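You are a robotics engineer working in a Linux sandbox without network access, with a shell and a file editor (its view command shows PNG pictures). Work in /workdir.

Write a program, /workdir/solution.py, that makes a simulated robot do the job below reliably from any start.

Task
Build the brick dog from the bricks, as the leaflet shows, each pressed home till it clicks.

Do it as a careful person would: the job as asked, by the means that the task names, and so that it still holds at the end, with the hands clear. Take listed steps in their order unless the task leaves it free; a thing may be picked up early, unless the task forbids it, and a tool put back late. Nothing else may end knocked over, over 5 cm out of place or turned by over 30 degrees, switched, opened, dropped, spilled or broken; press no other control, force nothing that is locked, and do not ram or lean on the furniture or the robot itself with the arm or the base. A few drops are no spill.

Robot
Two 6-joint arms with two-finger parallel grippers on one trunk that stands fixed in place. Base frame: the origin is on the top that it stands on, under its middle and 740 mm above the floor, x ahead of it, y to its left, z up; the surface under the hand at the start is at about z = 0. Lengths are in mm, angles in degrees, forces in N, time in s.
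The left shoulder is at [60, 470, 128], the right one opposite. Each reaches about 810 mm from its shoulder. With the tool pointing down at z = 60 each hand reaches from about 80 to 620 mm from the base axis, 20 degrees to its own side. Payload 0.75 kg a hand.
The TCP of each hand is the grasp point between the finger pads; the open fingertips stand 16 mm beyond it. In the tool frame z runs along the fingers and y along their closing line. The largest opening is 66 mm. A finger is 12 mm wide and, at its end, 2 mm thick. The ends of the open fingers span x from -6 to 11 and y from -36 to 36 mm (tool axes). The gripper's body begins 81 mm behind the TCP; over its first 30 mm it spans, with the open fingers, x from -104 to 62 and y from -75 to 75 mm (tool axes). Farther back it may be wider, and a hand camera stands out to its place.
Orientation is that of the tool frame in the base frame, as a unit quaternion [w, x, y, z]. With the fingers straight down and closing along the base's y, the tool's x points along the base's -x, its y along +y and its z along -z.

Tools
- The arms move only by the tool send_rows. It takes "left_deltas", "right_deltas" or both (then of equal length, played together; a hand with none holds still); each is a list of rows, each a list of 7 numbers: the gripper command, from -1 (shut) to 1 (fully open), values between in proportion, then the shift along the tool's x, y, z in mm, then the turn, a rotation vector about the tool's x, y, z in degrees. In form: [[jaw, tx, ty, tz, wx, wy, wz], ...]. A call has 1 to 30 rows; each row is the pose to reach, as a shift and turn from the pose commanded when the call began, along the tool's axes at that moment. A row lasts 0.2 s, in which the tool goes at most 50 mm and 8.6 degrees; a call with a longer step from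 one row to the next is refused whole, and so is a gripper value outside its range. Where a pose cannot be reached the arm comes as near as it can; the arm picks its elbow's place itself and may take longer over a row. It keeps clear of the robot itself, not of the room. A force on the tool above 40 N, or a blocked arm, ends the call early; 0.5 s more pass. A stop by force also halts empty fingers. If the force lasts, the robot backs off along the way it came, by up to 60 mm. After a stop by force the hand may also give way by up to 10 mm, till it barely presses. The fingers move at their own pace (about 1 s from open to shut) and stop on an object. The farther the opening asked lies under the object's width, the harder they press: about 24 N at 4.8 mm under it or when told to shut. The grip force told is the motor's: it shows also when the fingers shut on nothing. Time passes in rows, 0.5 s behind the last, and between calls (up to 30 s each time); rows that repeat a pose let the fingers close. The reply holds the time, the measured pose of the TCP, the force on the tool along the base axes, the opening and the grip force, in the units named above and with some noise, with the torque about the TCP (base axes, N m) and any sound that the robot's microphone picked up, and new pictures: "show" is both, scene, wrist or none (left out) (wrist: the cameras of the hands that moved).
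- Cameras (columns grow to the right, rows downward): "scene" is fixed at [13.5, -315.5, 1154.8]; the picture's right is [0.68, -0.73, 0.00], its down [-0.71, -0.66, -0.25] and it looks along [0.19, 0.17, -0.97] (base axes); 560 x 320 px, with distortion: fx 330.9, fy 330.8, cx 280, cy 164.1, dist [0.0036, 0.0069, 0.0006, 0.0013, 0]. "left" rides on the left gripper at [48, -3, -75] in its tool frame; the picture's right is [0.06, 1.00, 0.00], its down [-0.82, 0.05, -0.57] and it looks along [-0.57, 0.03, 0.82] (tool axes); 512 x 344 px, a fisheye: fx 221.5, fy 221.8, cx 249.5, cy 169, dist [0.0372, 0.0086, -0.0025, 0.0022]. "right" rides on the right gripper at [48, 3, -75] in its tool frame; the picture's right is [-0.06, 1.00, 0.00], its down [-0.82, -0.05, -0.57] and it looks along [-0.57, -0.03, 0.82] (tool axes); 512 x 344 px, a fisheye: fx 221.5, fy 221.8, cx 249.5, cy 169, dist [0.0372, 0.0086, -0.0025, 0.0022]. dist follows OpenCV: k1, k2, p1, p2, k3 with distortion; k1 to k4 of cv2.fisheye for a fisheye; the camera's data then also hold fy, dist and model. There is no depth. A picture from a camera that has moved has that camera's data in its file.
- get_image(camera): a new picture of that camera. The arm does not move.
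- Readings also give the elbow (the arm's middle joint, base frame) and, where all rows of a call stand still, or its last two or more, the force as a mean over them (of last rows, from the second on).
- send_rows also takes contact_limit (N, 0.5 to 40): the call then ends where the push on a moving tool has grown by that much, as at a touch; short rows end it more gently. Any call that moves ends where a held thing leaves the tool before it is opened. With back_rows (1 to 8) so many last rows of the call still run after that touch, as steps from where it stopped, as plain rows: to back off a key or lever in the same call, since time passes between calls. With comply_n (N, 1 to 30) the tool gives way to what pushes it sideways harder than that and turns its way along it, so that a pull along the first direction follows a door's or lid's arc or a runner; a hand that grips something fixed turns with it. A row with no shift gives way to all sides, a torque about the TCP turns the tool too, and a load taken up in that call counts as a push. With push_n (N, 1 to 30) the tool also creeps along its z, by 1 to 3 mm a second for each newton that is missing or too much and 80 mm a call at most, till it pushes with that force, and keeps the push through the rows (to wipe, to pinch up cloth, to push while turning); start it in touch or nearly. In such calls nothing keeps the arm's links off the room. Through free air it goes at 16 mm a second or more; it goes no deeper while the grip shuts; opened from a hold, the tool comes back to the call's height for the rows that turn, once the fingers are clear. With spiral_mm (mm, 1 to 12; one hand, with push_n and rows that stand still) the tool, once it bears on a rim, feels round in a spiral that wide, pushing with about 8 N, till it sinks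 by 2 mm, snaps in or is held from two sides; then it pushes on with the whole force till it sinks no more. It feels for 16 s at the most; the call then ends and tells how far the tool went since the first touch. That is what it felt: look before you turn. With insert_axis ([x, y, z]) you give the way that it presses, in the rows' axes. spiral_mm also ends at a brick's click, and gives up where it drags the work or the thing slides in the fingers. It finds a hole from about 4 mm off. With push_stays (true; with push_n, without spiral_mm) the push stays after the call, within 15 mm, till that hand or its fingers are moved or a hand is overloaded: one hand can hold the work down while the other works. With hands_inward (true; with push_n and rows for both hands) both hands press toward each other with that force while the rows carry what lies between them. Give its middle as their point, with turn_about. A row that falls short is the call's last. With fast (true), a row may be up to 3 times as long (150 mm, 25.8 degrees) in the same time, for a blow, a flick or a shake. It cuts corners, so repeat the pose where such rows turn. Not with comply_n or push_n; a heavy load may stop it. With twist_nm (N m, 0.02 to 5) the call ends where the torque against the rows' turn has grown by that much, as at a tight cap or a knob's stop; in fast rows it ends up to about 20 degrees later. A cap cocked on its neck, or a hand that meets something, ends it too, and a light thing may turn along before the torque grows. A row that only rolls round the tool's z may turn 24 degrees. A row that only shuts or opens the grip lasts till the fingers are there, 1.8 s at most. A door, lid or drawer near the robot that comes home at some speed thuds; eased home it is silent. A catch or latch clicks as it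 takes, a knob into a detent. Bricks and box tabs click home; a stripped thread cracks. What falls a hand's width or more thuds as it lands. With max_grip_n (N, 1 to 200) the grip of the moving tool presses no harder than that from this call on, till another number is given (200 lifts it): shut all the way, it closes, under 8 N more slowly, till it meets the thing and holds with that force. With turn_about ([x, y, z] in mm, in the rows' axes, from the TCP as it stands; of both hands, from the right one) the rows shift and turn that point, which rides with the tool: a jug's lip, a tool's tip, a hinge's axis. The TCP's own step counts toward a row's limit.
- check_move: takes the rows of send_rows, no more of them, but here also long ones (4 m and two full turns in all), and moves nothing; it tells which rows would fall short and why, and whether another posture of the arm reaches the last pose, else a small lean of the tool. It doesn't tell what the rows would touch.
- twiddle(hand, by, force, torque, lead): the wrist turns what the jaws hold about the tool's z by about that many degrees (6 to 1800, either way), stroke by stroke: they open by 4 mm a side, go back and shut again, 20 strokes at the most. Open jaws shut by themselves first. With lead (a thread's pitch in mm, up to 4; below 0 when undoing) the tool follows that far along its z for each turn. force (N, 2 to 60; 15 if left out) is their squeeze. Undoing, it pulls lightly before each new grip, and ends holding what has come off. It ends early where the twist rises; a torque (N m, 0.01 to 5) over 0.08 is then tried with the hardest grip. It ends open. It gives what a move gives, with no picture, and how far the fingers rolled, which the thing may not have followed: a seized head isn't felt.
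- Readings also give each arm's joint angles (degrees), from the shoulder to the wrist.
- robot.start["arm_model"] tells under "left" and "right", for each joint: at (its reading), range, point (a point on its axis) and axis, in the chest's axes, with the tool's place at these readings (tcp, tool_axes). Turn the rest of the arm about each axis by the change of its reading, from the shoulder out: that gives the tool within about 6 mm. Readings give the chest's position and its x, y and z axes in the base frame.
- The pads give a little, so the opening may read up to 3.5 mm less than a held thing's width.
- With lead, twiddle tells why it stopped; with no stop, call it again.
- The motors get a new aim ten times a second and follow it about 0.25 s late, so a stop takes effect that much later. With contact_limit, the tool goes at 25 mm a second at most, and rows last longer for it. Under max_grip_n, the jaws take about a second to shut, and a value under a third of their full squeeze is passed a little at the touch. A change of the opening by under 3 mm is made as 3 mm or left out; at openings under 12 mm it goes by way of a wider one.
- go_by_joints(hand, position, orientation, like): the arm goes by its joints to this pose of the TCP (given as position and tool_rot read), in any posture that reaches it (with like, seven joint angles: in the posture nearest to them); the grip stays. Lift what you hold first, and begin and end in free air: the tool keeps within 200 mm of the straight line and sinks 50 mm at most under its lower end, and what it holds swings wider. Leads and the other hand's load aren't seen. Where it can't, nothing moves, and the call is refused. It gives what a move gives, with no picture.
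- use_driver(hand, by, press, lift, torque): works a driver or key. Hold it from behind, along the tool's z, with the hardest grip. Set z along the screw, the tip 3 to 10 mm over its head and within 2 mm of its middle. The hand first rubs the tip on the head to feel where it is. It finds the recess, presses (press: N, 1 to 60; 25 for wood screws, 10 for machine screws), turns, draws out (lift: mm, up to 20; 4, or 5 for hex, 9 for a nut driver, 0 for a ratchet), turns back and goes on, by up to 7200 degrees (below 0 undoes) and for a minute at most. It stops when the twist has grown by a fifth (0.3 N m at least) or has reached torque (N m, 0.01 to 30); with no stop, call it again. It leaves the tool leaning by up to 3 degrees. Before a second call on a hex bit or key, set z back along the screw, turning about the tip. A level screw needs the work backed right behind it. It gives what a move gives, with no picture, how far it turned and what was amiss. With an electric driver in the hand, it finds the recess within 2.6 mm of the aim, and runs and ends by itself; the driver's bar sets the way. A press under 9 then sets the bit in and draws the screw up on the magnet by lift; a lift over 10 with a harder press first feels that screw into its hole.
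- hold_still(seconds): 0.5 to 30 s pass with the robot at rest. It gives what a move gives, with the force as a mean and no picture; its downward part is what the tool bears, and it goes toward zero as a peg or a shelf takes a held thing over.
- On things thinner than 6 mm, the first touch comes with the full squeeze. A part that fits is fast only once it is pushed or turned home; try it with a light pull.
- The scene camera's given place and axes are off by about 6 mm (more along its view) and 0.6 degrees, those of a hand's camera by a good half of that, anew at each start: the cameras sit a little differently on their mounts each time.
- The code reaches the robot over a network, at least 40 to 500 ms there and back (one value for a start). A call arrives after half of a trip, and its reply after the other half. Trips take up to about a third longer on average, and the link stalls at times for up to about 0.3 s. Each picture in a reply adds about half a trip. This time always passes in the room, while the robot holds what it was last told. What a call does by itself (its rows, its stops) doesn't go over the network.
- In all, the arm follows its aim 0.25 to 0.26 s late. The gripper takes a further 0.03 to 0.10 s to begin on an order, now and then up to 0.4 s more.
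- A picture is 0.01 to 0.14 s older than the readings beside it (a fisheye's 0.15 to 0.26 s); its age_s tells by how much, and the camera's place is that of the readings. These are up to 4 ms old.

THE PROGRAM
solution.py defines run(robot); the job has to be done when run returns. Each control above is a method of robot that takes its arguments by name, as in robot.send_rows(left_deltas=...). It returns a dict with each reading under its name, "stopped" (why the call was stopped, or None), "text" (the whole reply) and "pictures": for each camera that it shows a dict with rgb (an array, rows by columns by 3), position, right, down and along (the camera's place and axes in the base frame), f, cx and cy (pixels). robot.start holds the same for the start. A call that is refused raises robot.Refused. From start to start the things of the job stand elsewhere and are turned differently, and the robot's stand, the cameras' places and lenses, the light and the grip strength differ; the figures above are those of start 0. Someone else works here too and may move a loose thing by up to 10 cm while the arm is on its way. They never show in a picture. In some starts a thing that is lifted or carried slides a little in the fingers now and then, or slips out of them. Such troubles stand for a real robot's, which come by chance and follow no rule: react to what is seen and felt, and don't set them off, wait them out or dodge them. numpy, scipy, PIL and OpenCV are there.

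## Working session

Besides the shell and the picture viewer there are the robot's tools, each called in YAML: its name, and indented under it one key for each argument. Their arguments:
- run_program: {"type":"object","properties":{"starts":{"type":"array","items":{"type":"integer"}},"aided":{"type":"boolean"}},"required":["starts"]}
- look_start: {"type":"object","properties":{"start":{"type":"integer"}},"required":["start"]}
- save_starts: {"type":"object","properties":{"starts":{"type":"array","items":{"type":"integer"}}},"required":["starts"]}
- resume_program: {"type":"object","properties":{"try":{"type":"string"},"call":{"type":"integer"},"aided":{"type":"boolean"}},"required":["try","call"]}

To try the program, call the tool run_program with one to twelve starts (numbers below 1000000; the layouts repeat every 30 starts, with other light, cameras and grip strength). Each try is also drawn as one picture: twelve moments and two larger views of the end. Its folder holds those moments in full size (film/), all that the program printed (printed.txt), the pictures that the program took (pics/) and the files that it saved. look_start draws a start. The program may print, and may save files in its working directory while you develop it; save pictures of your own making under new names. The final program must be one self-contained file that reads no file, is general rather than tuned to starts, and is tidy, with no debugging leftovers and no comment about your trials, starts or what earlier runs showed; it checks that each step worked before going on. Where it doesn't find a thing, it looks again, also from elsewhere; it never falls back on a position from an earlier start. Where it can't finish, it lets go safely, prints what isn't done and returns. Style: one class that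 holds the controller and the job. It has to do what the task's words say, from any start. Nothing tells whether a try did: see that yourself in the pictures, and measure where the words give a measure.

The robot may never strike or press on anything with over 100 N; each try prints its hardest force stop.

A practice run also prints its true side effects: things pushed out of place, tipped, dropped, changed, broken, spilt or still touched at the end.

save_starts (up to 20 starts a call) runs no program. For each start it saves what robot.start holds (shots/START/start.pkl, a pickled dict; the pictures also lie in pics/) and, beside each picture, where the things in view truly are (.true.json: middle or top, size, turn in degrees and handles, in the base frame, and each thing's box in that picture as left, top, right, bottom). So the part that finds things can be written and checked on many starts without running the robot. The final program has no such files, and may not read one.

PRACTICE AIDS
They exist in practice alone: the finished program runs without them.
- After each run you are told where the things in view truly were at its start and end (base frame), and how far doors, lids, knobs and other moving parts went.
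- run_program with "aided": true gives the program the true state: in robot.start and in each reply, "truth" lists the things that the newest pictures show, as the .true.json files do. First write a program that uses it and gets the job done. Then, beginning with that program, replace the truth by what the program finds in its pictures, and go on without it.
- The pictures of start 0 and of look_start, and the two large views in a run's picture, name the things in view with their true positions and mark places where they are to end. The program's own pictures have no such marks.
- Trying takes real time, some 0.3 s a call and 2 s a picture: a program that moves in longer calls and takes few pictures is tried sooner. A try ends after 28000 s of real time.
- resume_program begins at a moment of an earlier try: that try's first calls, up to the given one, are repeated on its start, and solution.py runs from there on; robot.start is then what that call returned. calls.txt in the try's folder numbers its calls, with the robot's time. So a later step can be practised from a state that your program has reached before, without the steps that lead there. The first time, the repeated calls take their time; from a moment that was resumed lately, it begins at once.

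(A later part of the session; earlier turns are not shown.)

```bash
cd /workdir && wc -l src/*.py && cat src/j0.py
```

```text
   165 src/c0.py
   175 src/d0.py
   110 src/dev_tail.py
    27 src/e0.py
    29 src/e1.py
   150 src/g0.py
   447 src/j0.py
   592 src/j1.py
    53 src/k0.py
    47 src/p0.py
    26 src/probe_tail.py
    23 src/r1.py
    11 src/r2.py
    38 src/r3.py
    20 src/r4.py
     8 src/r5.py
    38 src/r6.py
   381 src/v0.py
     7 src/x_ears.py
    20 src/x_probe.py
     3 src/z0.py
  2370 total

# The soft arms. An arm's errors: six joint offsets, the sag of two joints, and a twist each at the tool and at the base.

ARM_SPREAD = np.array([1.5, 1.5, 1.5, 2, 2, 2.5, 1, 1, 0.7, 0.7, 0.7, 0.2, 0.2, 0.3, 2, 2, 2, 0.4, 0.4, 0.5])
ARM_DRIFT = np.r_[0.03, 0.03, 0.04, 0.06, 0.06, 0.06, np.zeros(8), 0.15, 0.15, 0.15, 0, 0, 0]
SIGHT_NOISE = np.diag(np.array([0.15, 0.15, 0.3, 0.12, 0.12, 0.08]) ** 2)
DITHER = np.array([0.3, 0, 0.8, 0.5, 0.5, 0.5])
STIFFNESS = np.array([4900, 4900, 4900, 2500, 2500, 2500])  # N mm per degree
DETOUR = 4.0  # what it is worth, in the planner's costs, to save putting a brick down and taking it anew
MOST_ROWS, MOST_SURVEYS, MOST_ATTEMPTS = 22, 8, 30
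SURVEY_ROWS = {'left': (110, 340), 'right': (-110, -320, -500)}
SURVEY_VIEWS = ((290, 6), (330, 24), (230, -8), (230, -30))

def bend(chain, q, errors):
    out = q + errors[:6]
    out[1:3] += errors[6:8] * forward(chain, q)[1][2, 1:3] * 180 / np.pi / 400
    return out

def true_tool(chain, q, errors):
    return from_twist(errors[14:]) @ forward(chain, bend(chain, q, errors))[0] @ from_twist(errors[8:14])

def slopes(function, x, step=0.01):
    y = function(x)
    return np.array([(function(x + d) - y) / step for d in np.eye(len(x)) * step]).T

def resting_lead(chain, q, rising=0):
    """How far the command has to lead the joints to bear the arm's weight, and the shoulder's friction going up or down."""
    lever = np.abs(forward(chain, q)[1][2, 1:3]) * 180 / np.pi
    return np.array([0, -0.0022 * lever[0] * (1 + 0.55 * rising), -0.0013 * lever[1], 0, 0, 0])

def joint_path(chain, start, goal, pace):
    motions = [forward(chain, q)[1] @ (goal - start) for q in (start, goal)]
    gap, twist = (max(np.linalg.norm(motion[part]) for motion in motions) for part in (slice(3), slice(3, 6)))
    count = int(np.ceil(max(gap / pace, twist / min(7.5, pace / 2)) - 1e-3))
    return list(np.linspace(start, goal, count + 1)[1:])

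class Setback(Exception):
    """Something that another attempt may put right."""

class Defeat(Exception):
    """Something that further attempts will not put right."""

class BrickDog:
    """The controller and the job."""

    def __init__(self, robot):
        self.robot, self.steps = robot, leaflet_steps()
        self.state, self.cov = np.zeros(0), np.zeros((0, 0))
        self.dog, self.dog_seen, self.loose, self.fallen = None, False, [], None
        self.feet, self.fence, self.surveys = [], (0, 0), 0
        self.joints = self.sounds = self.pops = 0
        start = robot.start
        chest = pose(start['chest position'], Rotation.from_matrix(np.array(start['chest axes'], float).T).as_matrix())
        self.arms = [Record(hand=hand, side=side, chain=make_chain(start['arm_model'][hand], chest), jaw=1.0, q=None,
                            held=None, exact=False, parked=False, slots=self.add_state(np.zeros(20), ARM_SPREAD))
                     for hand, side in (('left', 1), ('right', -1))]
        self.read(start)
        for arm in self.arms:
            view = make_view(start['pictures'][arm.hand])
            arm.mount = inverse(fit_fingers(view, inverse(view.camera) @ arm.reading, arm.width).T)
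            arm.command = arm.q.copy()

    # Belief: one Kalman filter holds the errors of both arms and the places of all things.

    def add_state(self, values, spread):
        slots = len(self.state) + np.arange(len(values))
        self.state, self.cov = np.r_[self.state, values], np.pad(self.cov, (0, len(values)))
        self.cov[slots, slots] = np.square(spread)
        return slots

    def read(self, reply):
        """Takes in a reply's readings and sounds: a click makes a joint, a pop undoes one."""
        self.pictures = dict(reply.get('pictures') or {})
        heard = ' '.join(re.findall('heard:.*', reply['text']))
        clicks, pops = heard.count('click'), heard.count('pop')
        self.joints, self.sounds, self.pops = self.joints + clicks - pops, self.sounds + clicks + pops, self.pops + pops
        for arm in self.arms:
            arm.reading = quaternion_pose(reply[arm.hand + '_position'], reply[arm.hand + '_tool_rot'])
            arm.width, arm.push = reply[arm.hand + '_grip_width'], reply[arm.hand + '_wrist_force'][2]
            told = np.array(reply[arm.hand + '_joint angles'], float)[JOINTS]
            q = solve_joints(arm.chain, arm.reading, told)
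            q = told if q is None or np.abs(q - told).max() > 1 else q
            if arm.q is not None:
                self.cov[arm.slots, arm.slots] += ARM_DRIFT ** 2 * np.linalg.norm(q - arm.q) / 30
            arm.q = q

    def tool(self, arm, q=None):
        return true_tool(arm.chain, arm.q if q is None else q, self.state[arm.slots])

    def place_of(self, thing):
        """The thing's frame on the table."""
        x, y, yaw = self.state[thing.slots]
        return flat(x, y, 0, yaw)

    def pose_of(self, thing):
        """The brick's own frame, which differs from its place only where it lies askew."""
        return self.place_of(thing) @ thing.parts[0][1]

    def set_place(self, thing, place, spread=15.0):
        self.state[thing.slots] = [*place[:2, 3], heading(place)]
        self.cov[thing.slots], self.cov[:, thing.slots] = 0, 0
        self.cov[thing.slots, thing.slots] = spread ** 2

    def set_askew(self, thing, T):
        self.set_place(thing, pose(apply(T, mass_centre(thing.kind))), 1.0)
        thing.askew, thing.parts = True, [(shape(thing.kind), inverse(self.place_of(thing)) @ T)]

    def new_thing(self, kind, place):
        thing = Record(kind=kind, parts=[(shape(kind), UPRIGHT)], slots=self.add_state(np.zeros(3), 1), askew=False,
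                       known=False, fresh=False, noticed=False, votes={}, misfits={}, detail=0.0, looks=0, banned=set())
        self.set_place(thing, place)
        return thing

    def forget(self, thing):
        self.loose = [other for other in self.loose if other is not thing]

    def gap_to(self, thing, point):
        return np.linalg.norm(self.state[thing.slots[:2]] - point[:2])

    def prediction(self, arm, thing):
        """Where the camera should see the thing, and how that depends on the belief."""
        def seen(x):
            return inverse(true_tool(arm.chain, arm.q, x[:20]) @ arm.mount) @ flat(x[20], x[21], 0, x[22])
        slots = np.r_[arm.slots, thing.slots]
        T = seen(self.state[slots])
        A = slopes(lambda x: to_twist(inverse(T) @ seen(x)), self.state[slots])
        return Record(T=T, A=A, slots=slots, S=A @ self.cov[np.ix_(slots, slots)] @ A.T)

    def update(self, arm, view, thing, fit):
        """Takes in a fitted pose. One far from the belief means that the thing was moved."""
        if thing.askew:
            self.set_askew(thing, view.camera @ fit.T @ thing.parts[0][1])
            return True
        before = self.state.copy(), self.cov.copy()
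        for _ in range(2):
            expected = self.prediction(arm, thing)
            S = expected.S + 2 * np.linalg.inv(fit.H) + SIGHT_NOISE
            surprise = to_twist(inverse(expected.T) @ fit.free)
            if surprise @ np.linalg.solve(S, surprise) < 36:
                gain = self.cov[:, expected.slots] @ expected.A.T @ np.linalg.inv(S)
                self.state += gain @ surprise
                self.cov -= gain @ S @ gain.T
                view.camera = self.tool(arm) @ arm.mount
                thing.seen = view.camera @ fit.T
                return True
            self.set_place(thing, view.camera @ fit.T)
        self.state, self.cov = before
        return False

    # Seeing

    def look(self, arm):
        picture = self.pictures.pop(arm.hand, None) or self.robot.get_image(camera=arm.hand)['pictures'][arm.hand]
        return make_view(picture, self.tool(arm) @ arm.mount)

    def covers(self, arm, T, thing=None):
        """What may hide a thing whose pose in the camera's frame is T, in the thing's frame."""
        tool = inverse(T) @ inverse(arm.mount)
        covers = finger_covers(tool, arm.width)
        if arm.held and arm.held is not thing:
            covers.append((shape(arm.held.kind), tool @ arm.grip))
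        if self.dog and self.dog is not thing:
            dog = tool @ inverse(self.tool(arm)) @ self.place_of(self.dog)
            covers += [(s, dog @ place) for s, place in self.dog.parts[1:]]
        return covers

    def measure(self, arm, view, thing, T, slack=None):
        """Fits the thing from the pose T in the camera's frame; with slack (mm), also from where its colours lie."""
        upright = np.sqrt(np.diag(self.prediction(arm, thing).S)[2:5]) + [0.7, 0.4, 0.4] + 1.5 * thing.askew
        starts = [T]
        if slack is not None:
            starts.append(fit_borders(view, T, thing.parts, self.covers(arm, T, thing), (slack, slack, *upright, slack)).T)
        fits = [fit_edges(view, start, thing.parts, self.covers(arm, start, thing), (5, 5, *upright, 5)) for start in starts]
        return max(fits, key=lambda fit: fit.match)

    def sight(self, arm, view, thing, looseness=0.1):
        """Finds a known thing near its believed place."""
        self.cov[thing.slots, thing.slots] += looseness ** 2
        expected = self.prediction(arm, thing)
        fit = self.measure(arm, view, thing, expected.T, 4 + 2 * np.sqrt(expected.S[0, 0] + expected.S[1, 1]))
        least = 40 if thing is not self.dog else 150 if fit.match > 0.5 else 300
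        return fit.match > 0.35 and fit.count > least and self.update(arm, view, thing, fit)

    def check_grip(self, arm, view):
        """Measures how the brick sits in the fingers. It can slide and turn only between the pads."""
        if arm.width < arm.held.width - 6:
            self.lose(arm)
            raise Setback('the brick has left the fingers')
        s = shape(arm.held.kind)
        centre = pose(apply(arm.grip, UP * s.height / 2))
        parts = [(s, inverse(centre) @ arm.grip)]

        def fit_from(x, z, tilt, give):
            guess = centre @ pose((x, 0, z), turn(y=tilt))
            spread = (4 * give, 1, 4 * give, 1, 6 * give, 4 if s.form == 'round' else 1)
            T = inverse(arm.mount) @ guess
            return fit_edges(view, T, parts, self.covers(arm, T, arm.held), spread)
        best = fit_from(0, 0, 0, 0.3)
        for wanted, margin, tilts in ((arm.held.match - 0.05, 0.025, (0, -12, 12)), (0.37, 0.1, range(-84, 85, 14))):
            if best.match < wanted:
                fits = [fit_from(x, z, tilt, 1) for x, z, tilt in product((0, -4, 4), (0, -3, 4), tilts)]
                other = max(fits, key=lambda fit: fit.match * (fit.count > 0.6 * best.count))
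                best = other if other.match > best.match + margin else best
        arm.grip, arm.held.match = arm.mount @ best.T @ parts[0][1], best.match
        return best

    def hidden(self, arm, view, parts=()):
        """The pixels behind the fingers, the held brick and the given parts of the dog."""
        tool = self.tool(arm)
        hulls = [apply(tool, hull) for hull in finger_hulls(arm.width)]
        if arm.held:
            hulls.append(apply(tool @ arm.grip, hull_points(arm.held.kind)))
        return shadow_mask(view, hulls + [apply(self.place_of(self.dog) @ place, hull_points(s.kind)) for s, place in parts])

    def spot_dog(self, arm, view, looseness=0.1):
        if self.dog and is_below(view, self.place_of(self.dog)[:3, 3]) and self.sight(arm, view, self.dog, looseness):
            return True
        guess = plate_guess(view, self.hidden(arm, view))
        if guess is None or guess.share < 0.3 or not is_below(view, np.array([guess.x, guess.y])):
            return False
        dog = self.dog or self.new_thing('base', flat(guess.x, guess.y, 0, guess.yaw))
        known = self.state[dog.slots[2]]
        yaw = known + wrap(guess.yaw - known, 180)
        fits = [self.measure(arm, view, dog, inverse(view.camera) @ flat(guess.x, guess.y, 0, yaw + half), 15)
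                for half in (0, 180)[:len(dog.parts)]]
        fit = max(fits, key=lambda fit: fit.match)
        if fit.match > 0.35 and fit.count > 600 and self.update(arm, view, dog, fit):
            self.dog = dog
            return True
        return False

    def foot(self):
        """The leaflet's foot as x and the span of y, once a survey has found it."""
        feet = np.array(self.feet)
        return (feet[:, 0].min(), feet[:, 1].min(), feet[:, 2].max()) if self.feet else None

    def scan(self, arm):
        """Takes a picture and brings the list of loose bricks up to date."""
        view = self.look(arm)
        self.dog_seen |= self.spot_dog(arm, view)
        view.arm, view.hidden = arm, self.hidden(arm, view, self.dog.parts if self.dog else ())
        for thing in self.loose:
            thing.fresh = thing.noticed = False
        for blob in sorted(blobs(view, view.hidden, self.foot()), key=lambda blob: blob.cut):
            self.note_blob(arm, view, blob)
        self.loose = [thing for thing in self.loose if thing.fresh or thing.askew or not self.is_gone(view, thing)]
        return view

    def is_gone(self, view, thing):
        place = self.place_of(thing)
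        others = [body for other in self.loose if other is not thing and (other.fresh or other.known > thing.known)
                  for body in self.solids_of(other)]
        if distances(others + self.fixtures(), apply(place, UP[None] * 6)).min() < (0 if thing.known else 5):
            return True
        uv = project(view, apply(inverse(view.camera) @ place, box_surface([(-8, 8), (-8, 8), (6, 6)], 4)))
        in_view = sample(view.usable * (view.hidden == 0).astype(np.uint8), uv, cv2.INTER_NEAREST).all()
        if thing.noticed or not in_view or not is_below(view, place[:3, 3]):
            return False
        return sample(view.colour[CHANNEL['wood']], uv).mean() > 0.8

    def may_be_brick(self, view, centre):
        near = min(np.linalg.norm((centre - arm.chain.shoulder)[:2]) for arm in self.arms)
        return is_below(view, centre) and centre[0] > -70 and centre[1] > -700 and near < 760 and distances(self.fixtures(), centre[None]).min() > 3

    def note_blob(self, arm, view, blob):
        centre, whole = on_level(view, blob.centre, 10)[0], blob.cut < 0.05
        if not self.may_be_brick(view, centre):
            return
        thing = min((t for t in self.loose if family(t.kind) == blob.colours and not (whole and t.fresh)),
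                    key=lambda t: self.gap_to(t, centre), default=None)
        if thing is None or self.gap_to(thing, centre) > (28 if whole and thing.known and not thing.askew else 45):
            thing = self.new_thing(next(k for k in KINDS if KINDS[k][0] in blob.colours and KINDS[k][1] < 4), pose(centre))
            self.loose.append(thing)
        thing.noticed = True
        if not whole or thing.askew:
            return
        upright = np.sqrt(np.diag(self.prediction(arm, thing).S)[2:5]) + [1, 0.5, 0.5]
        guesses = identify(view, blob, self.covers(arm, inverse(view.camera)), (5, 5, *upright, 5))
        detail = view.K[0, 0] / np.linalg.norm(centre - view.camera[:3, 3])
        thing.detail = max(thing.detail, detail)
        thing.misfits = {kind: min(misfit, thing.misfits.get(kind, np.inf)) for kind, misfit in blob.misfits.items()}
        for kind in {g.kind for g in guesses}:
            lag = guesses[0].score - max(g.score for g in guesses if g.kind == kind)
            thing.votes[kind] = thing.votes.get(kind, 0) + detail ** 4 * np.exp(-2 * lag)
        best = next((g for g in guesses if g.kind == max(thing.votes, key=thing.votes.get)), None)
        if best is None:
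            return
        offset = self.state[thing.slots[2]] - heading(best.place)
        place = best.place @ flat(0, 0, 0, offset - wrap(offset, symmetry(best.kind)))
        if not thing.known or thing.kind != best.kind:
            thing.kind, thing.parts, thing.known = best.kind, [(shape(best.kind), UPRIGHT)], True
            self.set_place(thing, place)
        fit = self.measure(arm, view, thing, inverse(view.camera) @ place)
        thing.fresh = fit.count > 0 and self.update(arm, view, thing, fit)

    # Room to move

    def fixtures(self):
        """The table, the camera's pole, the arms' bases and the leaflet."""
        solids = [TABLE, solid(UPRIGHT, (POLE, POLE), 2000, POLE), solid(UPRIGHT, (48, 48), 50, 48)]
        for arm in self.arms:
            solids += [solid(flat(*arm.chain.shoulder[:2], 0, yaw), (100, 41), 15) for yaw in (0, 45, 90, 135)]
            solids += [solid(flat(*arm.chain.shoulder[:2], 0, 0), (r, r), top, r) for r, top in ((66, 70), (52, 170))]
        return solids + [leaflet_solid(*foot) for foot in self.feet]

    def solids_of(self, thing):
        return [body for s, part in thing.parts for body in part_solids(s, self.place_of(thing) @ part)]

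    def obstacles(self, skip=None, later=()):
        """Everything that the hand has to stay clear of, with the given steps already built, and a fence round the work."""
        things = [thing for thing in self.loose if thing is not skip and thing.detail > 0] + [self.dog] * bool(self.dog)
        solids = [body for thing in things for body in self.solids_of(thing)]
        solids += [body for step in later for body in part_solids(shape(step.kind), self.place_of(self.dog) @ step.site)]
        known = np.array([(450, -520)] + [self.state[t.slots[:2]] for t in self.loose + things[-1:] if t.known or t is self.dog])
        self.fence = max(self.fence[0], known[:, 0].max() + 85), min(self.fence[1], known[:, 1].min() - 85)
        solids.append(solid(pose((self.fence[0] + 500, 0, 0)), (500, 3000), 2000))
        solids.append(solid(pose((0, self.fence[1] - 500, 0)), (3000, 500), 2000))
        return solids + self.fixtures()

    def joints_for(self, arm, target, seed=None):
        """Joints that truly bring the hand to a pose, or None if it is too far or the camera's pole is in the arm's way."""
        errors = self.state[arm.slots]
        target = inverse(from_twist(errors[14:])) @ target @ inverse(from_twist(errors[8:14]))
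        span = apply(target, -WRIST * UP) - arm.chain.shoulder
        links = arm.chain.shoulder[:2] + np.linspace(0, 1, 25)[:, None] * span[:2]
        if np.linalg.norm(span) > STRETCH or np.linalg.norm(links, axis=1).min() < POLE + 48:
            return None
        bent = solve_joints(arm.chain, target, seed)
        if bent is None:
            return None
        q = bent - errors[:6]
        q += bent - bend(arm.chain, q, errors)
        return q if (q > arm.chain.limits[:, 0] + 2.5).all() and (q < arm.chain.limits[:, 1] - 2.5).all() else None

    def allowed(self, arm, target, heights=(0,)):
        """Near its own base, asks whether the arm may go to a pose and so far above it, with a little to spare."""
        inward = (arm.chain.shoulder - target[:3, 3]) * [1, 1, 0]
        for height in heights if np.linalg.norm(inward) < 215 else ():
            q = self.joints_for(arm, pose(3 * unit(inward)) @ over(arm.chain.shoulder, target, height))
            if q is None:
                return False
            row = to_twist(inverse(forward(arm.chain, arm.command)[0]) @ forward(arm.chain, q)[0])
            if 'no clear posture' in self.robot.check_move(**{arm.hand + '_deltas': [[arm.jaw, *row.tolist()]]})['text']:
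                return False
        return True

    def reach(self, arm, target, seed=None, pivot=None):
        """Joints for the target, leaning about the pivot as far as the arm's length makes it necessary."""
        pivot = target[:3, 3] if pivot is None else pivot
        outward = unit((pivot - arm.chain.shoulder) * [1, 1, 0])
        for lean in range(0, 46, 3):
            q = self.joints_for(arm, turned_about(target, pivot, turn(*np.cross(outward, UP) * lean)), seed)
            if q is not None:
                return q
        raise Setback('a pose is out of reach')

    # Moving

    def play(self, arm, path, show=False):
        """Sends joint poses as rows. Returns False if the call was cut short."""
        for first in range(0, len(path), MOST_ROWS):
            part = path[first:first + MOST_ROWS]
            back = inverse(forward(arm.chain, arm.command)[0])
            rows = [[arm.jaw, *to_twist(back @ forward(arm.chain, q)[0]).tolist()] for q in part]
            pictures = 'wrist' if show and first + MOST_ROWS >= len(path) else 'none'
            reply = self.robot.send_rows(**{arm.hand + '_deltas': rows}, show=pictures)
            self.read(reply)
            arm.command, arm.parked = part[-1].copy(), False
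            if reply['stopped'] or 'out of reach' in reply['text']:
                arm.command, arm.exact = arm.q.copy(), False
                if arm.held and 'left the tool' in reply['text']:
                    self.lose(arm)
                    raise Setback('the brick has slipped out of the fingers')
                return False
        return True

    def synchronise(self, arm):
        """After a stop the commanded pose is known only roughly; a move by joints sets it anew."""
        q = arm.q + resting_lead(arm.chain, arm.q)
        T = forward(arm.chain, q)[0]
        x, y, z, w = Rotation.from_matrix(T[:3, :3]).as_quat().tolist()
        self.read(self.robot.go_by_joints(hand=arm.hand, position=T[:3, 3].tolist(), orientation=[w, x, y, z],
                                          like=np.insert(q, 2, 0).tolist()))
        arm.command, arm.exact = q, True

    def follow(self, arm, waypoints, pace=35.0, show=False):
        path = [arm.command]
        for last, q in zip([arm.q] + waypoints, waypoints):
            path += joint_path(arm.chain, path[-1], q + resting_lead(arm.chain, q, np.sign(last[1] - q[1])), pace)
        arm.lead = resting_lead(arm.chain, waypoints[-1], -1)
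        if not self.play(arm, path[1:] + path[-1:], show):
            raise Setback('a move was stopped')

    def load_points(self, arm):
        points = hand_points(max(arm.width, (arm.jaw + 1) * OPENING / 2))
        return np.vstack([points, apply(arm.grip, brick_points(arm.held.kind))]) if arm.held else points

    def via(self, arm, q, height, nearest=0, farthest=999, ahead=-999):
        """The pose of q, raised to a height, drawn ahead of the pole and to a distance from the shoulder."""
        T = self.tool(arm, q)
        point = np.maximum(T[:3, 3], (ahead, -999, height))
        out = (point - arm.chain.shoulder) * [1, 1, 0]
        point += unit(out) * (np.clip(np.linalg.norm(out), nearest, farthest) - np.linalg.norm(out))
        return self.reach(arm, pose(point, T[:3, :3]), q)

    def route(self, arm, goal):
        """The lowest way to the goal with room to spare, so that whatever slips falls only a little."""
        def room(q):
            return rooms(solids, self.tool(arm, q), points)

        def shortfalls(waypoints, wanted):
            path = [q for a, b in zip(waypoints, waypoints[1:]) for q in joint_path(arm.chain, a, b, 25)] + waypoints[-1:]
            least = np.min([room(q) for q in path], 0)
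            return (wanted - least).max(), (np.minimum(wanted, 3) - least).max()
        solids, points, best = self.obstacles(), self.load_points(arm), None
        at_ends = [np.minimum(room(q) - 2, 20) for q in (arm.q, goal)]
        on_high = np.minimum(np.min([room(self.via(arm, q, 200)) for q in (arm.q, goal)], 0) - 2, 20)
        for height in (65, 90, 120, 150, 180, 210, 240):
            up, back = ([q] + [self.via(arm, q, h) for h in (height / 2 + 10, height)] for q in (arm.q, goal))
            ends = shortfalls(up, at_ends[0]), shortfalls(back, at_ends[1])
            for bounds in ((200,), (230, 420), (230, 520, 170), (280, 320)):
                across = [up[-1]] + [self.via(arm, q, height, *bounds) for q in (arm.q, goal)] + [back[-1]]
                short, danger = np.max([*ends, shortfalls(across, on_high)], 0)
                if best is None or short + 3 * max(danger, 0) < best.cost - 1:
                    best = Record(cost=short + 3 * max(danger, 0), danger=danger, waypoints=up[1:] + across[1:3] + back[::-1])
                if best.cost <= 1:
                    return best.waypoints
        if best.danger > 5:
            raise Setback('there is no free way')
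        return best.waypoints

    def travel(self, arm, goal, show=True):
        for other in self.arms:
            if other is not arm:
                self.park(other)
        self.go(arm, goal, show)

    def go(self, arm, goal, show=False):
        self.follow(arm, self.route(arm, goal), 28.0 if arm.held else 40.0, show and arm.exact)
        if not arm.exact:
            self.synchronise(arm)

    def park(self, arm):
        if not arm.parked:
            self.go(arm, self.reach(arm, down(280, 450 * arm.side, 230, 0)))
            arm.parked = True
```

```bash
cd /workdir && cat src/g0.py src/p0.py
```

```text
# The hand's shape, obstacles and grasps

TIP = np.array([3.0, 0.0, 16.0])
BODY_BOXES = (((-35, 35), (-78, 78), (-110, -68)), ((35, 64), (-14, 14), (-100, -62)),
              ((-118, -30), (-28, 28), (-160, -85)), ((-40, 40), (-40, 40), (-245, -110)))
LEAFLET_LEAN, POLE = 21.0, 27.0

def down(x, y, z, yaw):
    return pose((x, y, z), turn(z=yaw) @ DOWN)

def raised(T, lift):
    return pose((0, 0, lift)) @ T

def over(shoulder, tool, height):
    """A pose so far above another; near the arm's base also farther out, as far as the fingers can slide that way."""
    out, along = (tool[:3, 3] - shoulder) * [1, 1, 0], unit(np.cross(tool[:3, 1], UP))
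    return pose(height * (UP + 0.7 * (np.linalg.norm(out) < 175) * np.sign(along @ out) * along)) @ tool

def turned_about(T, pivot, rotation):
    return pose(pivot, rotation) @ pose(-np.asarray(pivot)) @ T

def box_surface(spans, spacing):
    axes = [np.linspace(low, high, int((high - low) / spacing) + 2) for low, high in spans]
    points = np.stack(np.meshgrid(*axes), -1).reshape(-1, 3)
    return points[np.isclose(points[..., None], np.array(spans)).any((1, 2))]

@lru_cache(None)
def brick_points(kind):
    s = shape(kind)
    return s.corners if s.form == 'round' else box_surface([*np.c_[-s.half, s.half], (0, s.height)], 11)

@lru_cache(None)
def hand_parts():
    corners = np.array(FINGER_HULLS[0])
    tip, root = corners[[0, 1, 3, 2]], corners[[5, 4, 7, 6]]
    rims = [tip + (root - tip) * s for s in np.linspace(0, 1.1, 13) ** 1.5]
    finger = np.vstack([rim + (np.roll(rim, 1, 0) - rim) * s for rim in rims for s in (0, 1 / 3, 2 / 3)])
    return finger, np.vstack([box_surface(spans, 22) for spans in BODY_BOXES])

def hand_points(width):
    finger, body = hand_parts()
    finger = finger + [0, width / 2, 0]
    return np.vstack([finger, finger * [1, -1, 1], body])

def solid(place, half, top, rounding=0.0):
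    """An upright box with rounded sides that reaches down without end."""
    return Record(back=inverse(place), half=np.array(half, float), top=top, rounding=rounding)

TABLE = solid(UPRIGHT, (3000, 3000), -1)

def part_solids(s, place):
    if place[2, 2] < 0.99:
        points = apply(place, hull_points(s.kind))
        centre, size, yaw = cv2.minAreaRect(points[:, :2].astype(np.float32))
        return [solid(flat(*centre, 0, yaw), np.array(size) / 2, points[:, 2].max())]
    rounding = s.half[0] if s.form == 'round' else 0.0
    studs = solid(place @ pose(s.studs.mean(0)), np.ptp(s.studs[:, :2], axis=0) / 2 + STUD_RADIUS, STUD_HEIGHT, STUD_RADIUS)
    return [solid(place, s.half, s.height, rounding), studs]

def leaflet_solid(x, y_from, y_to):
    foot = pose((x - 3, (y_from + y_to) / 2, 0), turn(y=LEAFLET_LEAN))
    return solid(foot @ pose((100, 0, 0)), (100, (y_to - y_from) / 2 + 5), 300)

def distances(solids, points):
    """Signed distance from each solid to each point."""
    back = np.array([s.back for s in solids])
    rounding, top = np.array([[s.rounding, s.top] for s in solids]).T[..., None]
    local = points @ back[:, :3, :3].transpose(0, 2, 1) + back[:, None, :3, 3]
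    x, y = np.moveaxis(np.abs(local[..., :2]) - np.array([s.half for s in solids])[:, None], -1, 0) + rounding
    side = np.hypot(np.maximum(x, 0), np.maximum(y, 0)) + np.minimum(np.maximum(x, y), 0) - rounding
    above = local[..., 2] - top
    return np.hypot(np.maximum(side, 0), np.maximum(above, 0)) + np.minimum(np.maximum(side, above), 0)

def rooms(solids, tool, points):
    """Room between each solid and points that ride on the tool; those far from the fingertips need more."""
    return (distances(solids, apply(tool, points)) - 0.05 * np.clip(TIP[2] - points[:, 2], 0, 120)).min(1)

def clearance(solids, tool, points):
    return float(rooms(solids, tool, points).min())

@lru_cache(None)
def grasps(kind):
    """Ways to hold an upright brick, the most upright first. Only from the level ones can it be set on studs."""
    s, ways = shape(kind), []
    skews = (0,) if s.form == 'round' else (0, 24, -24)
    for yaw, skew in product(range(0, 360, 15 if s.form == 'round' else 90), skews):
        across = 1 if yaw % 180 == 0 or s.form == 'round' else 0
        width = 2 * s.half[across]
        span = width + (7 + 0.1 * width) * bool(skew)
        if span > 50 or (s.form == 'slope' and across == 0):
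            continue
        for pitch, roll in product(range(-48, 49, 8), (0, 5, -5, 10, -10)):
            dip = 5.6 * abs(np.sin(np.radians(pitch))) + width / 2 * abs(np.sin(np.radians(roll)))
            height = 7.5 + 0.5 * dip if s.height == BRICK else 2.0 + 0.7 * dip
            if height > s.height - (2.2 if roll else 1.4):
                continue
            nearer = np.clip((abs(pitch) - 24) / 3, 0, s.half[1 - across] - 7.9) * np.sign(pitch) * (s.form == 'box')
            centre = pose((-5.5 if s.form == 'slope' else 0, 0, height + 3)) @ down(0, 0, 0, yaw) @ pose((-nearer, 0, 0))
            tool, held = (centre @ pose(rotation=turn(z=-k * skew) @ turn(y=pitch) @ turn(x=k * roll)) @ pose(3 * UP - TIP)
                          for k in (1, 0))
            cost = (pitch / 12) ** 2 + abs(roll) * 0.8 + (width > 40) + 0.5 * (yaw % 90 != 0) + (width < 20) + 7 * bool(skew)
            ways.append(Record(tool=tool, held=held, width=width, span=span, cost=cost, level=roll == skew == 0 and abs(pitch) < 36,
                               key=(yaw, skew, pitch, roll)))
    return sorted(ways, key=lambda way: way.cost)

def landing_cost(kind, up):
    """How far from upright a brick ends that is let go on the table with this direction of its own pointing up."""
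    s = shape(kind)
    normals = s.planes[:, :3]
    heights = ((hull_points(kind) - mass_centre(kind)) @ normals.T).max(0)
    downs = -unit(up + 0.22 * np.vstack([np.eye(3), -np.eye(3)]))
    faces = (downs @ normals.T / heights).argmax(1)
    return float(np.mean(10 * (1 + normals[faces, 2]) + 0.15 * heights[faces] + 2 * (1 - (downs * normals[faces]).sum(1))))

def mass_centre(kind):
    s = shape(kind)
    return np.array([-2.5 if s.form == 'slope' else 0, 0, s.height / 2])

def best_release(kind, grip, width):
    """The pose over the table in which to let go of a held brick so that it ends as near upright as the hand allows."""
    hand, options = hand_points(width + 10), []
    if clearance([TABLE], inverse(grip), hand) > 0.5:
        return Record(lie=UPRIGHT, cost=landing_cost(kind, UP))
    for pitch, roll in [(p, 0) for p in range(-66, 67, 6)] + [(0, r) for r in range(-60, 61, 6) if r]:
        lie = resting(kind, DOWN @ turn(y=pitch) @ turn(x=roll) @ grip[:3, :3])
        drop = max(0, 1.5 - clearance([TABLE], lie @ inverse(grip), hand))
        cost = landing_cost(kind, lie[2, :3]) + (drop / 10) ** 2 + (pitch / 70) ** 2 + (roll / 40) ** 2
        options.append(Record(lie=raised(lie, drop), cost=cost))
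    return min(options, key=lambda option: option.cost)

def righting_grasps(kind, up):
    """Ways to hold a brick that has fallen over; first those from which the hand can turn it farthest back."""
    s, points, ways = shape(kind), hull_points(kind), []
    axes = {'box': np.eye(3), 'slope': np.eye(3)[1:], 'round': np.vstack([np.c_[COMPASS[:12], np.zeros(12)], UP])}[s.form]
    middle = np.array([-6.5 if s.form == 'slope' else 0, 0, s.height / 2])
    for (index, axis), sign, pitch in product(enumerate(axes), (1, -1), range(-48, 49, 8)):
        along = points @ axis
        if np.ptp(along) > 50 or abs(axis @ up) > (0.14 if s.form == 'round' and not axis[2] else 0.5):
            continue
        across, ahead = sign * axis, -unit(up - (up @ axis) * axis)
        rotation = np.c_[np.cross(across, ahead), across, ahead] @ turn(y=pitch)
        centre = middle + axis * ((along.min() + along.max()) / 2 - middle @ axis)
        lowest = (points @ up).min() + 2 + 4 * abs(np.sin(np.radians(pitch)))
        centre = centre + up * max(0, lowest - (centre + 3 * rotation[:, 2]) @ up)
        tool = pose(centre, rotation) @ pose(3 * UP - TIP)
        cost = best_release(kind, inverse(tool), np.ptp(along)).cost + (pitch / 40) ** 2
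        ways.append(Record(tool=tool, held=tool, width=np.ptp(along), span=np.ptp(along) + 2, cost=2 * cost, level=False,
                           key=(index, sign, pitch)))
    return sorted(ways, key=lambda way: way.cost)

# The leaflet

LEAFLET = (  # piece; its middle in studs from the plate's middle, toward the nose and to the side; its level in plates; its turn
    ('white 2x4', -4, 0, 1, 90), ('white 2x4', 2, 0, 1, 90), ('red round', 5, 0, 1, 0),
    ('orange 2x2', -4, 0, 4, 0), ('orange 2x2', 2, 0, 4, 0),
    ('white 2x8', -1, 0, 7, 0),
    ('orange 2x3', 1.5, 0, 10, 0), ('black 2x3', -1.5, 0, 10, 0), ('orange 2x2', -4, 0, 10, 0),
    ('blue plate', 1.5, 0, 13, 0), ('orange slope', -4, 0, 13, 0),
    ('white 2x4', 2, 0, 14, 0), ('white 1x2', -4.5, 0, 16, 0),
    ('orange 2x4', 1, 0, 17, 90), ('black round', 3, 0, 17, 0),
    ('orange 2x2', 1, 0, 20, 0),
    ('black slope', 1, -2, 20, -90), ('black slope', 1, 2, 20, 90),
)

def leaflet_steps():
    """The steps, each with the direction that leads away from a piece already beside it."""
    steps = []
    for number, (kind, x, y, level, yaw) in enumerate(LEAFLET):
        step = Record(number=number, kind=kind, site=flat(x * PITCH, y * PITCH, level * PLATE, yaw), away=np.zeros(2),
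                      on_neck=x == 1 and y == 0, overhangs=y != 0, relays=0, pushes=0)
        for other in steps:
            offset = step.site[:3, 3] - other.site[:3, 3]
            span = sum(np.abs(s.site[:2, :2]) @ shape(s.kind).half for s in (step, other))
            if offset[2] == 0 and (np.abs(offset[:2]) < span + 1).all():
                step.away = unit(offset[:2])
        steps.append(step)
    return steps

def lying_of(kind, site, gap):
    """How a piece lies that is off its site by gap: at worst aside, and on average shifted and above."""
    studs = shape(kind).studs * [1, 1, 0]
    moved = apply(gap, studs) - studs
    return Record(aside=np.linalg.norm(moved[:, :2], axis=1).max(), shift=site[:2, :2] @ moved[:, :2].mean(0),
                  above=moved[:, 2].mean(), gap=gap)

def is_engaged(lying, doubt=0.0):
    """The deeper a piece has sunk, the surer it is that its studs are in."""
    return lying.aside < doubt + np.interp(lying.above, (2.3, 3.3, 4.0, 4.6, 5.2), (2.5, 1.0, 0.5, 0.4, 0))

def pushing_poses(step):
    """Poses with the fingertips on two rows of studs, and their opening. An ear alone would lever the head off,
    so there the second finger bears on the far side of the head."""
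    x, y, z = shape(step.kind).studs.mean(0) + UP * STUD_HEIGHT
    x, turned, opening = (x - PITCH, 90, 2 * PITCH - 2) if step.overhangs else (x, 0, PITCH - 2)
    return [step.site @ down(x, y, z, turned + yaw) @ pose(rotation=turn(y=pitch)) @ pose(-TIP)
            for pitch in (0, 8, -8, 16, -16, 24, -24) for yaw in (0, 180)], opening
```

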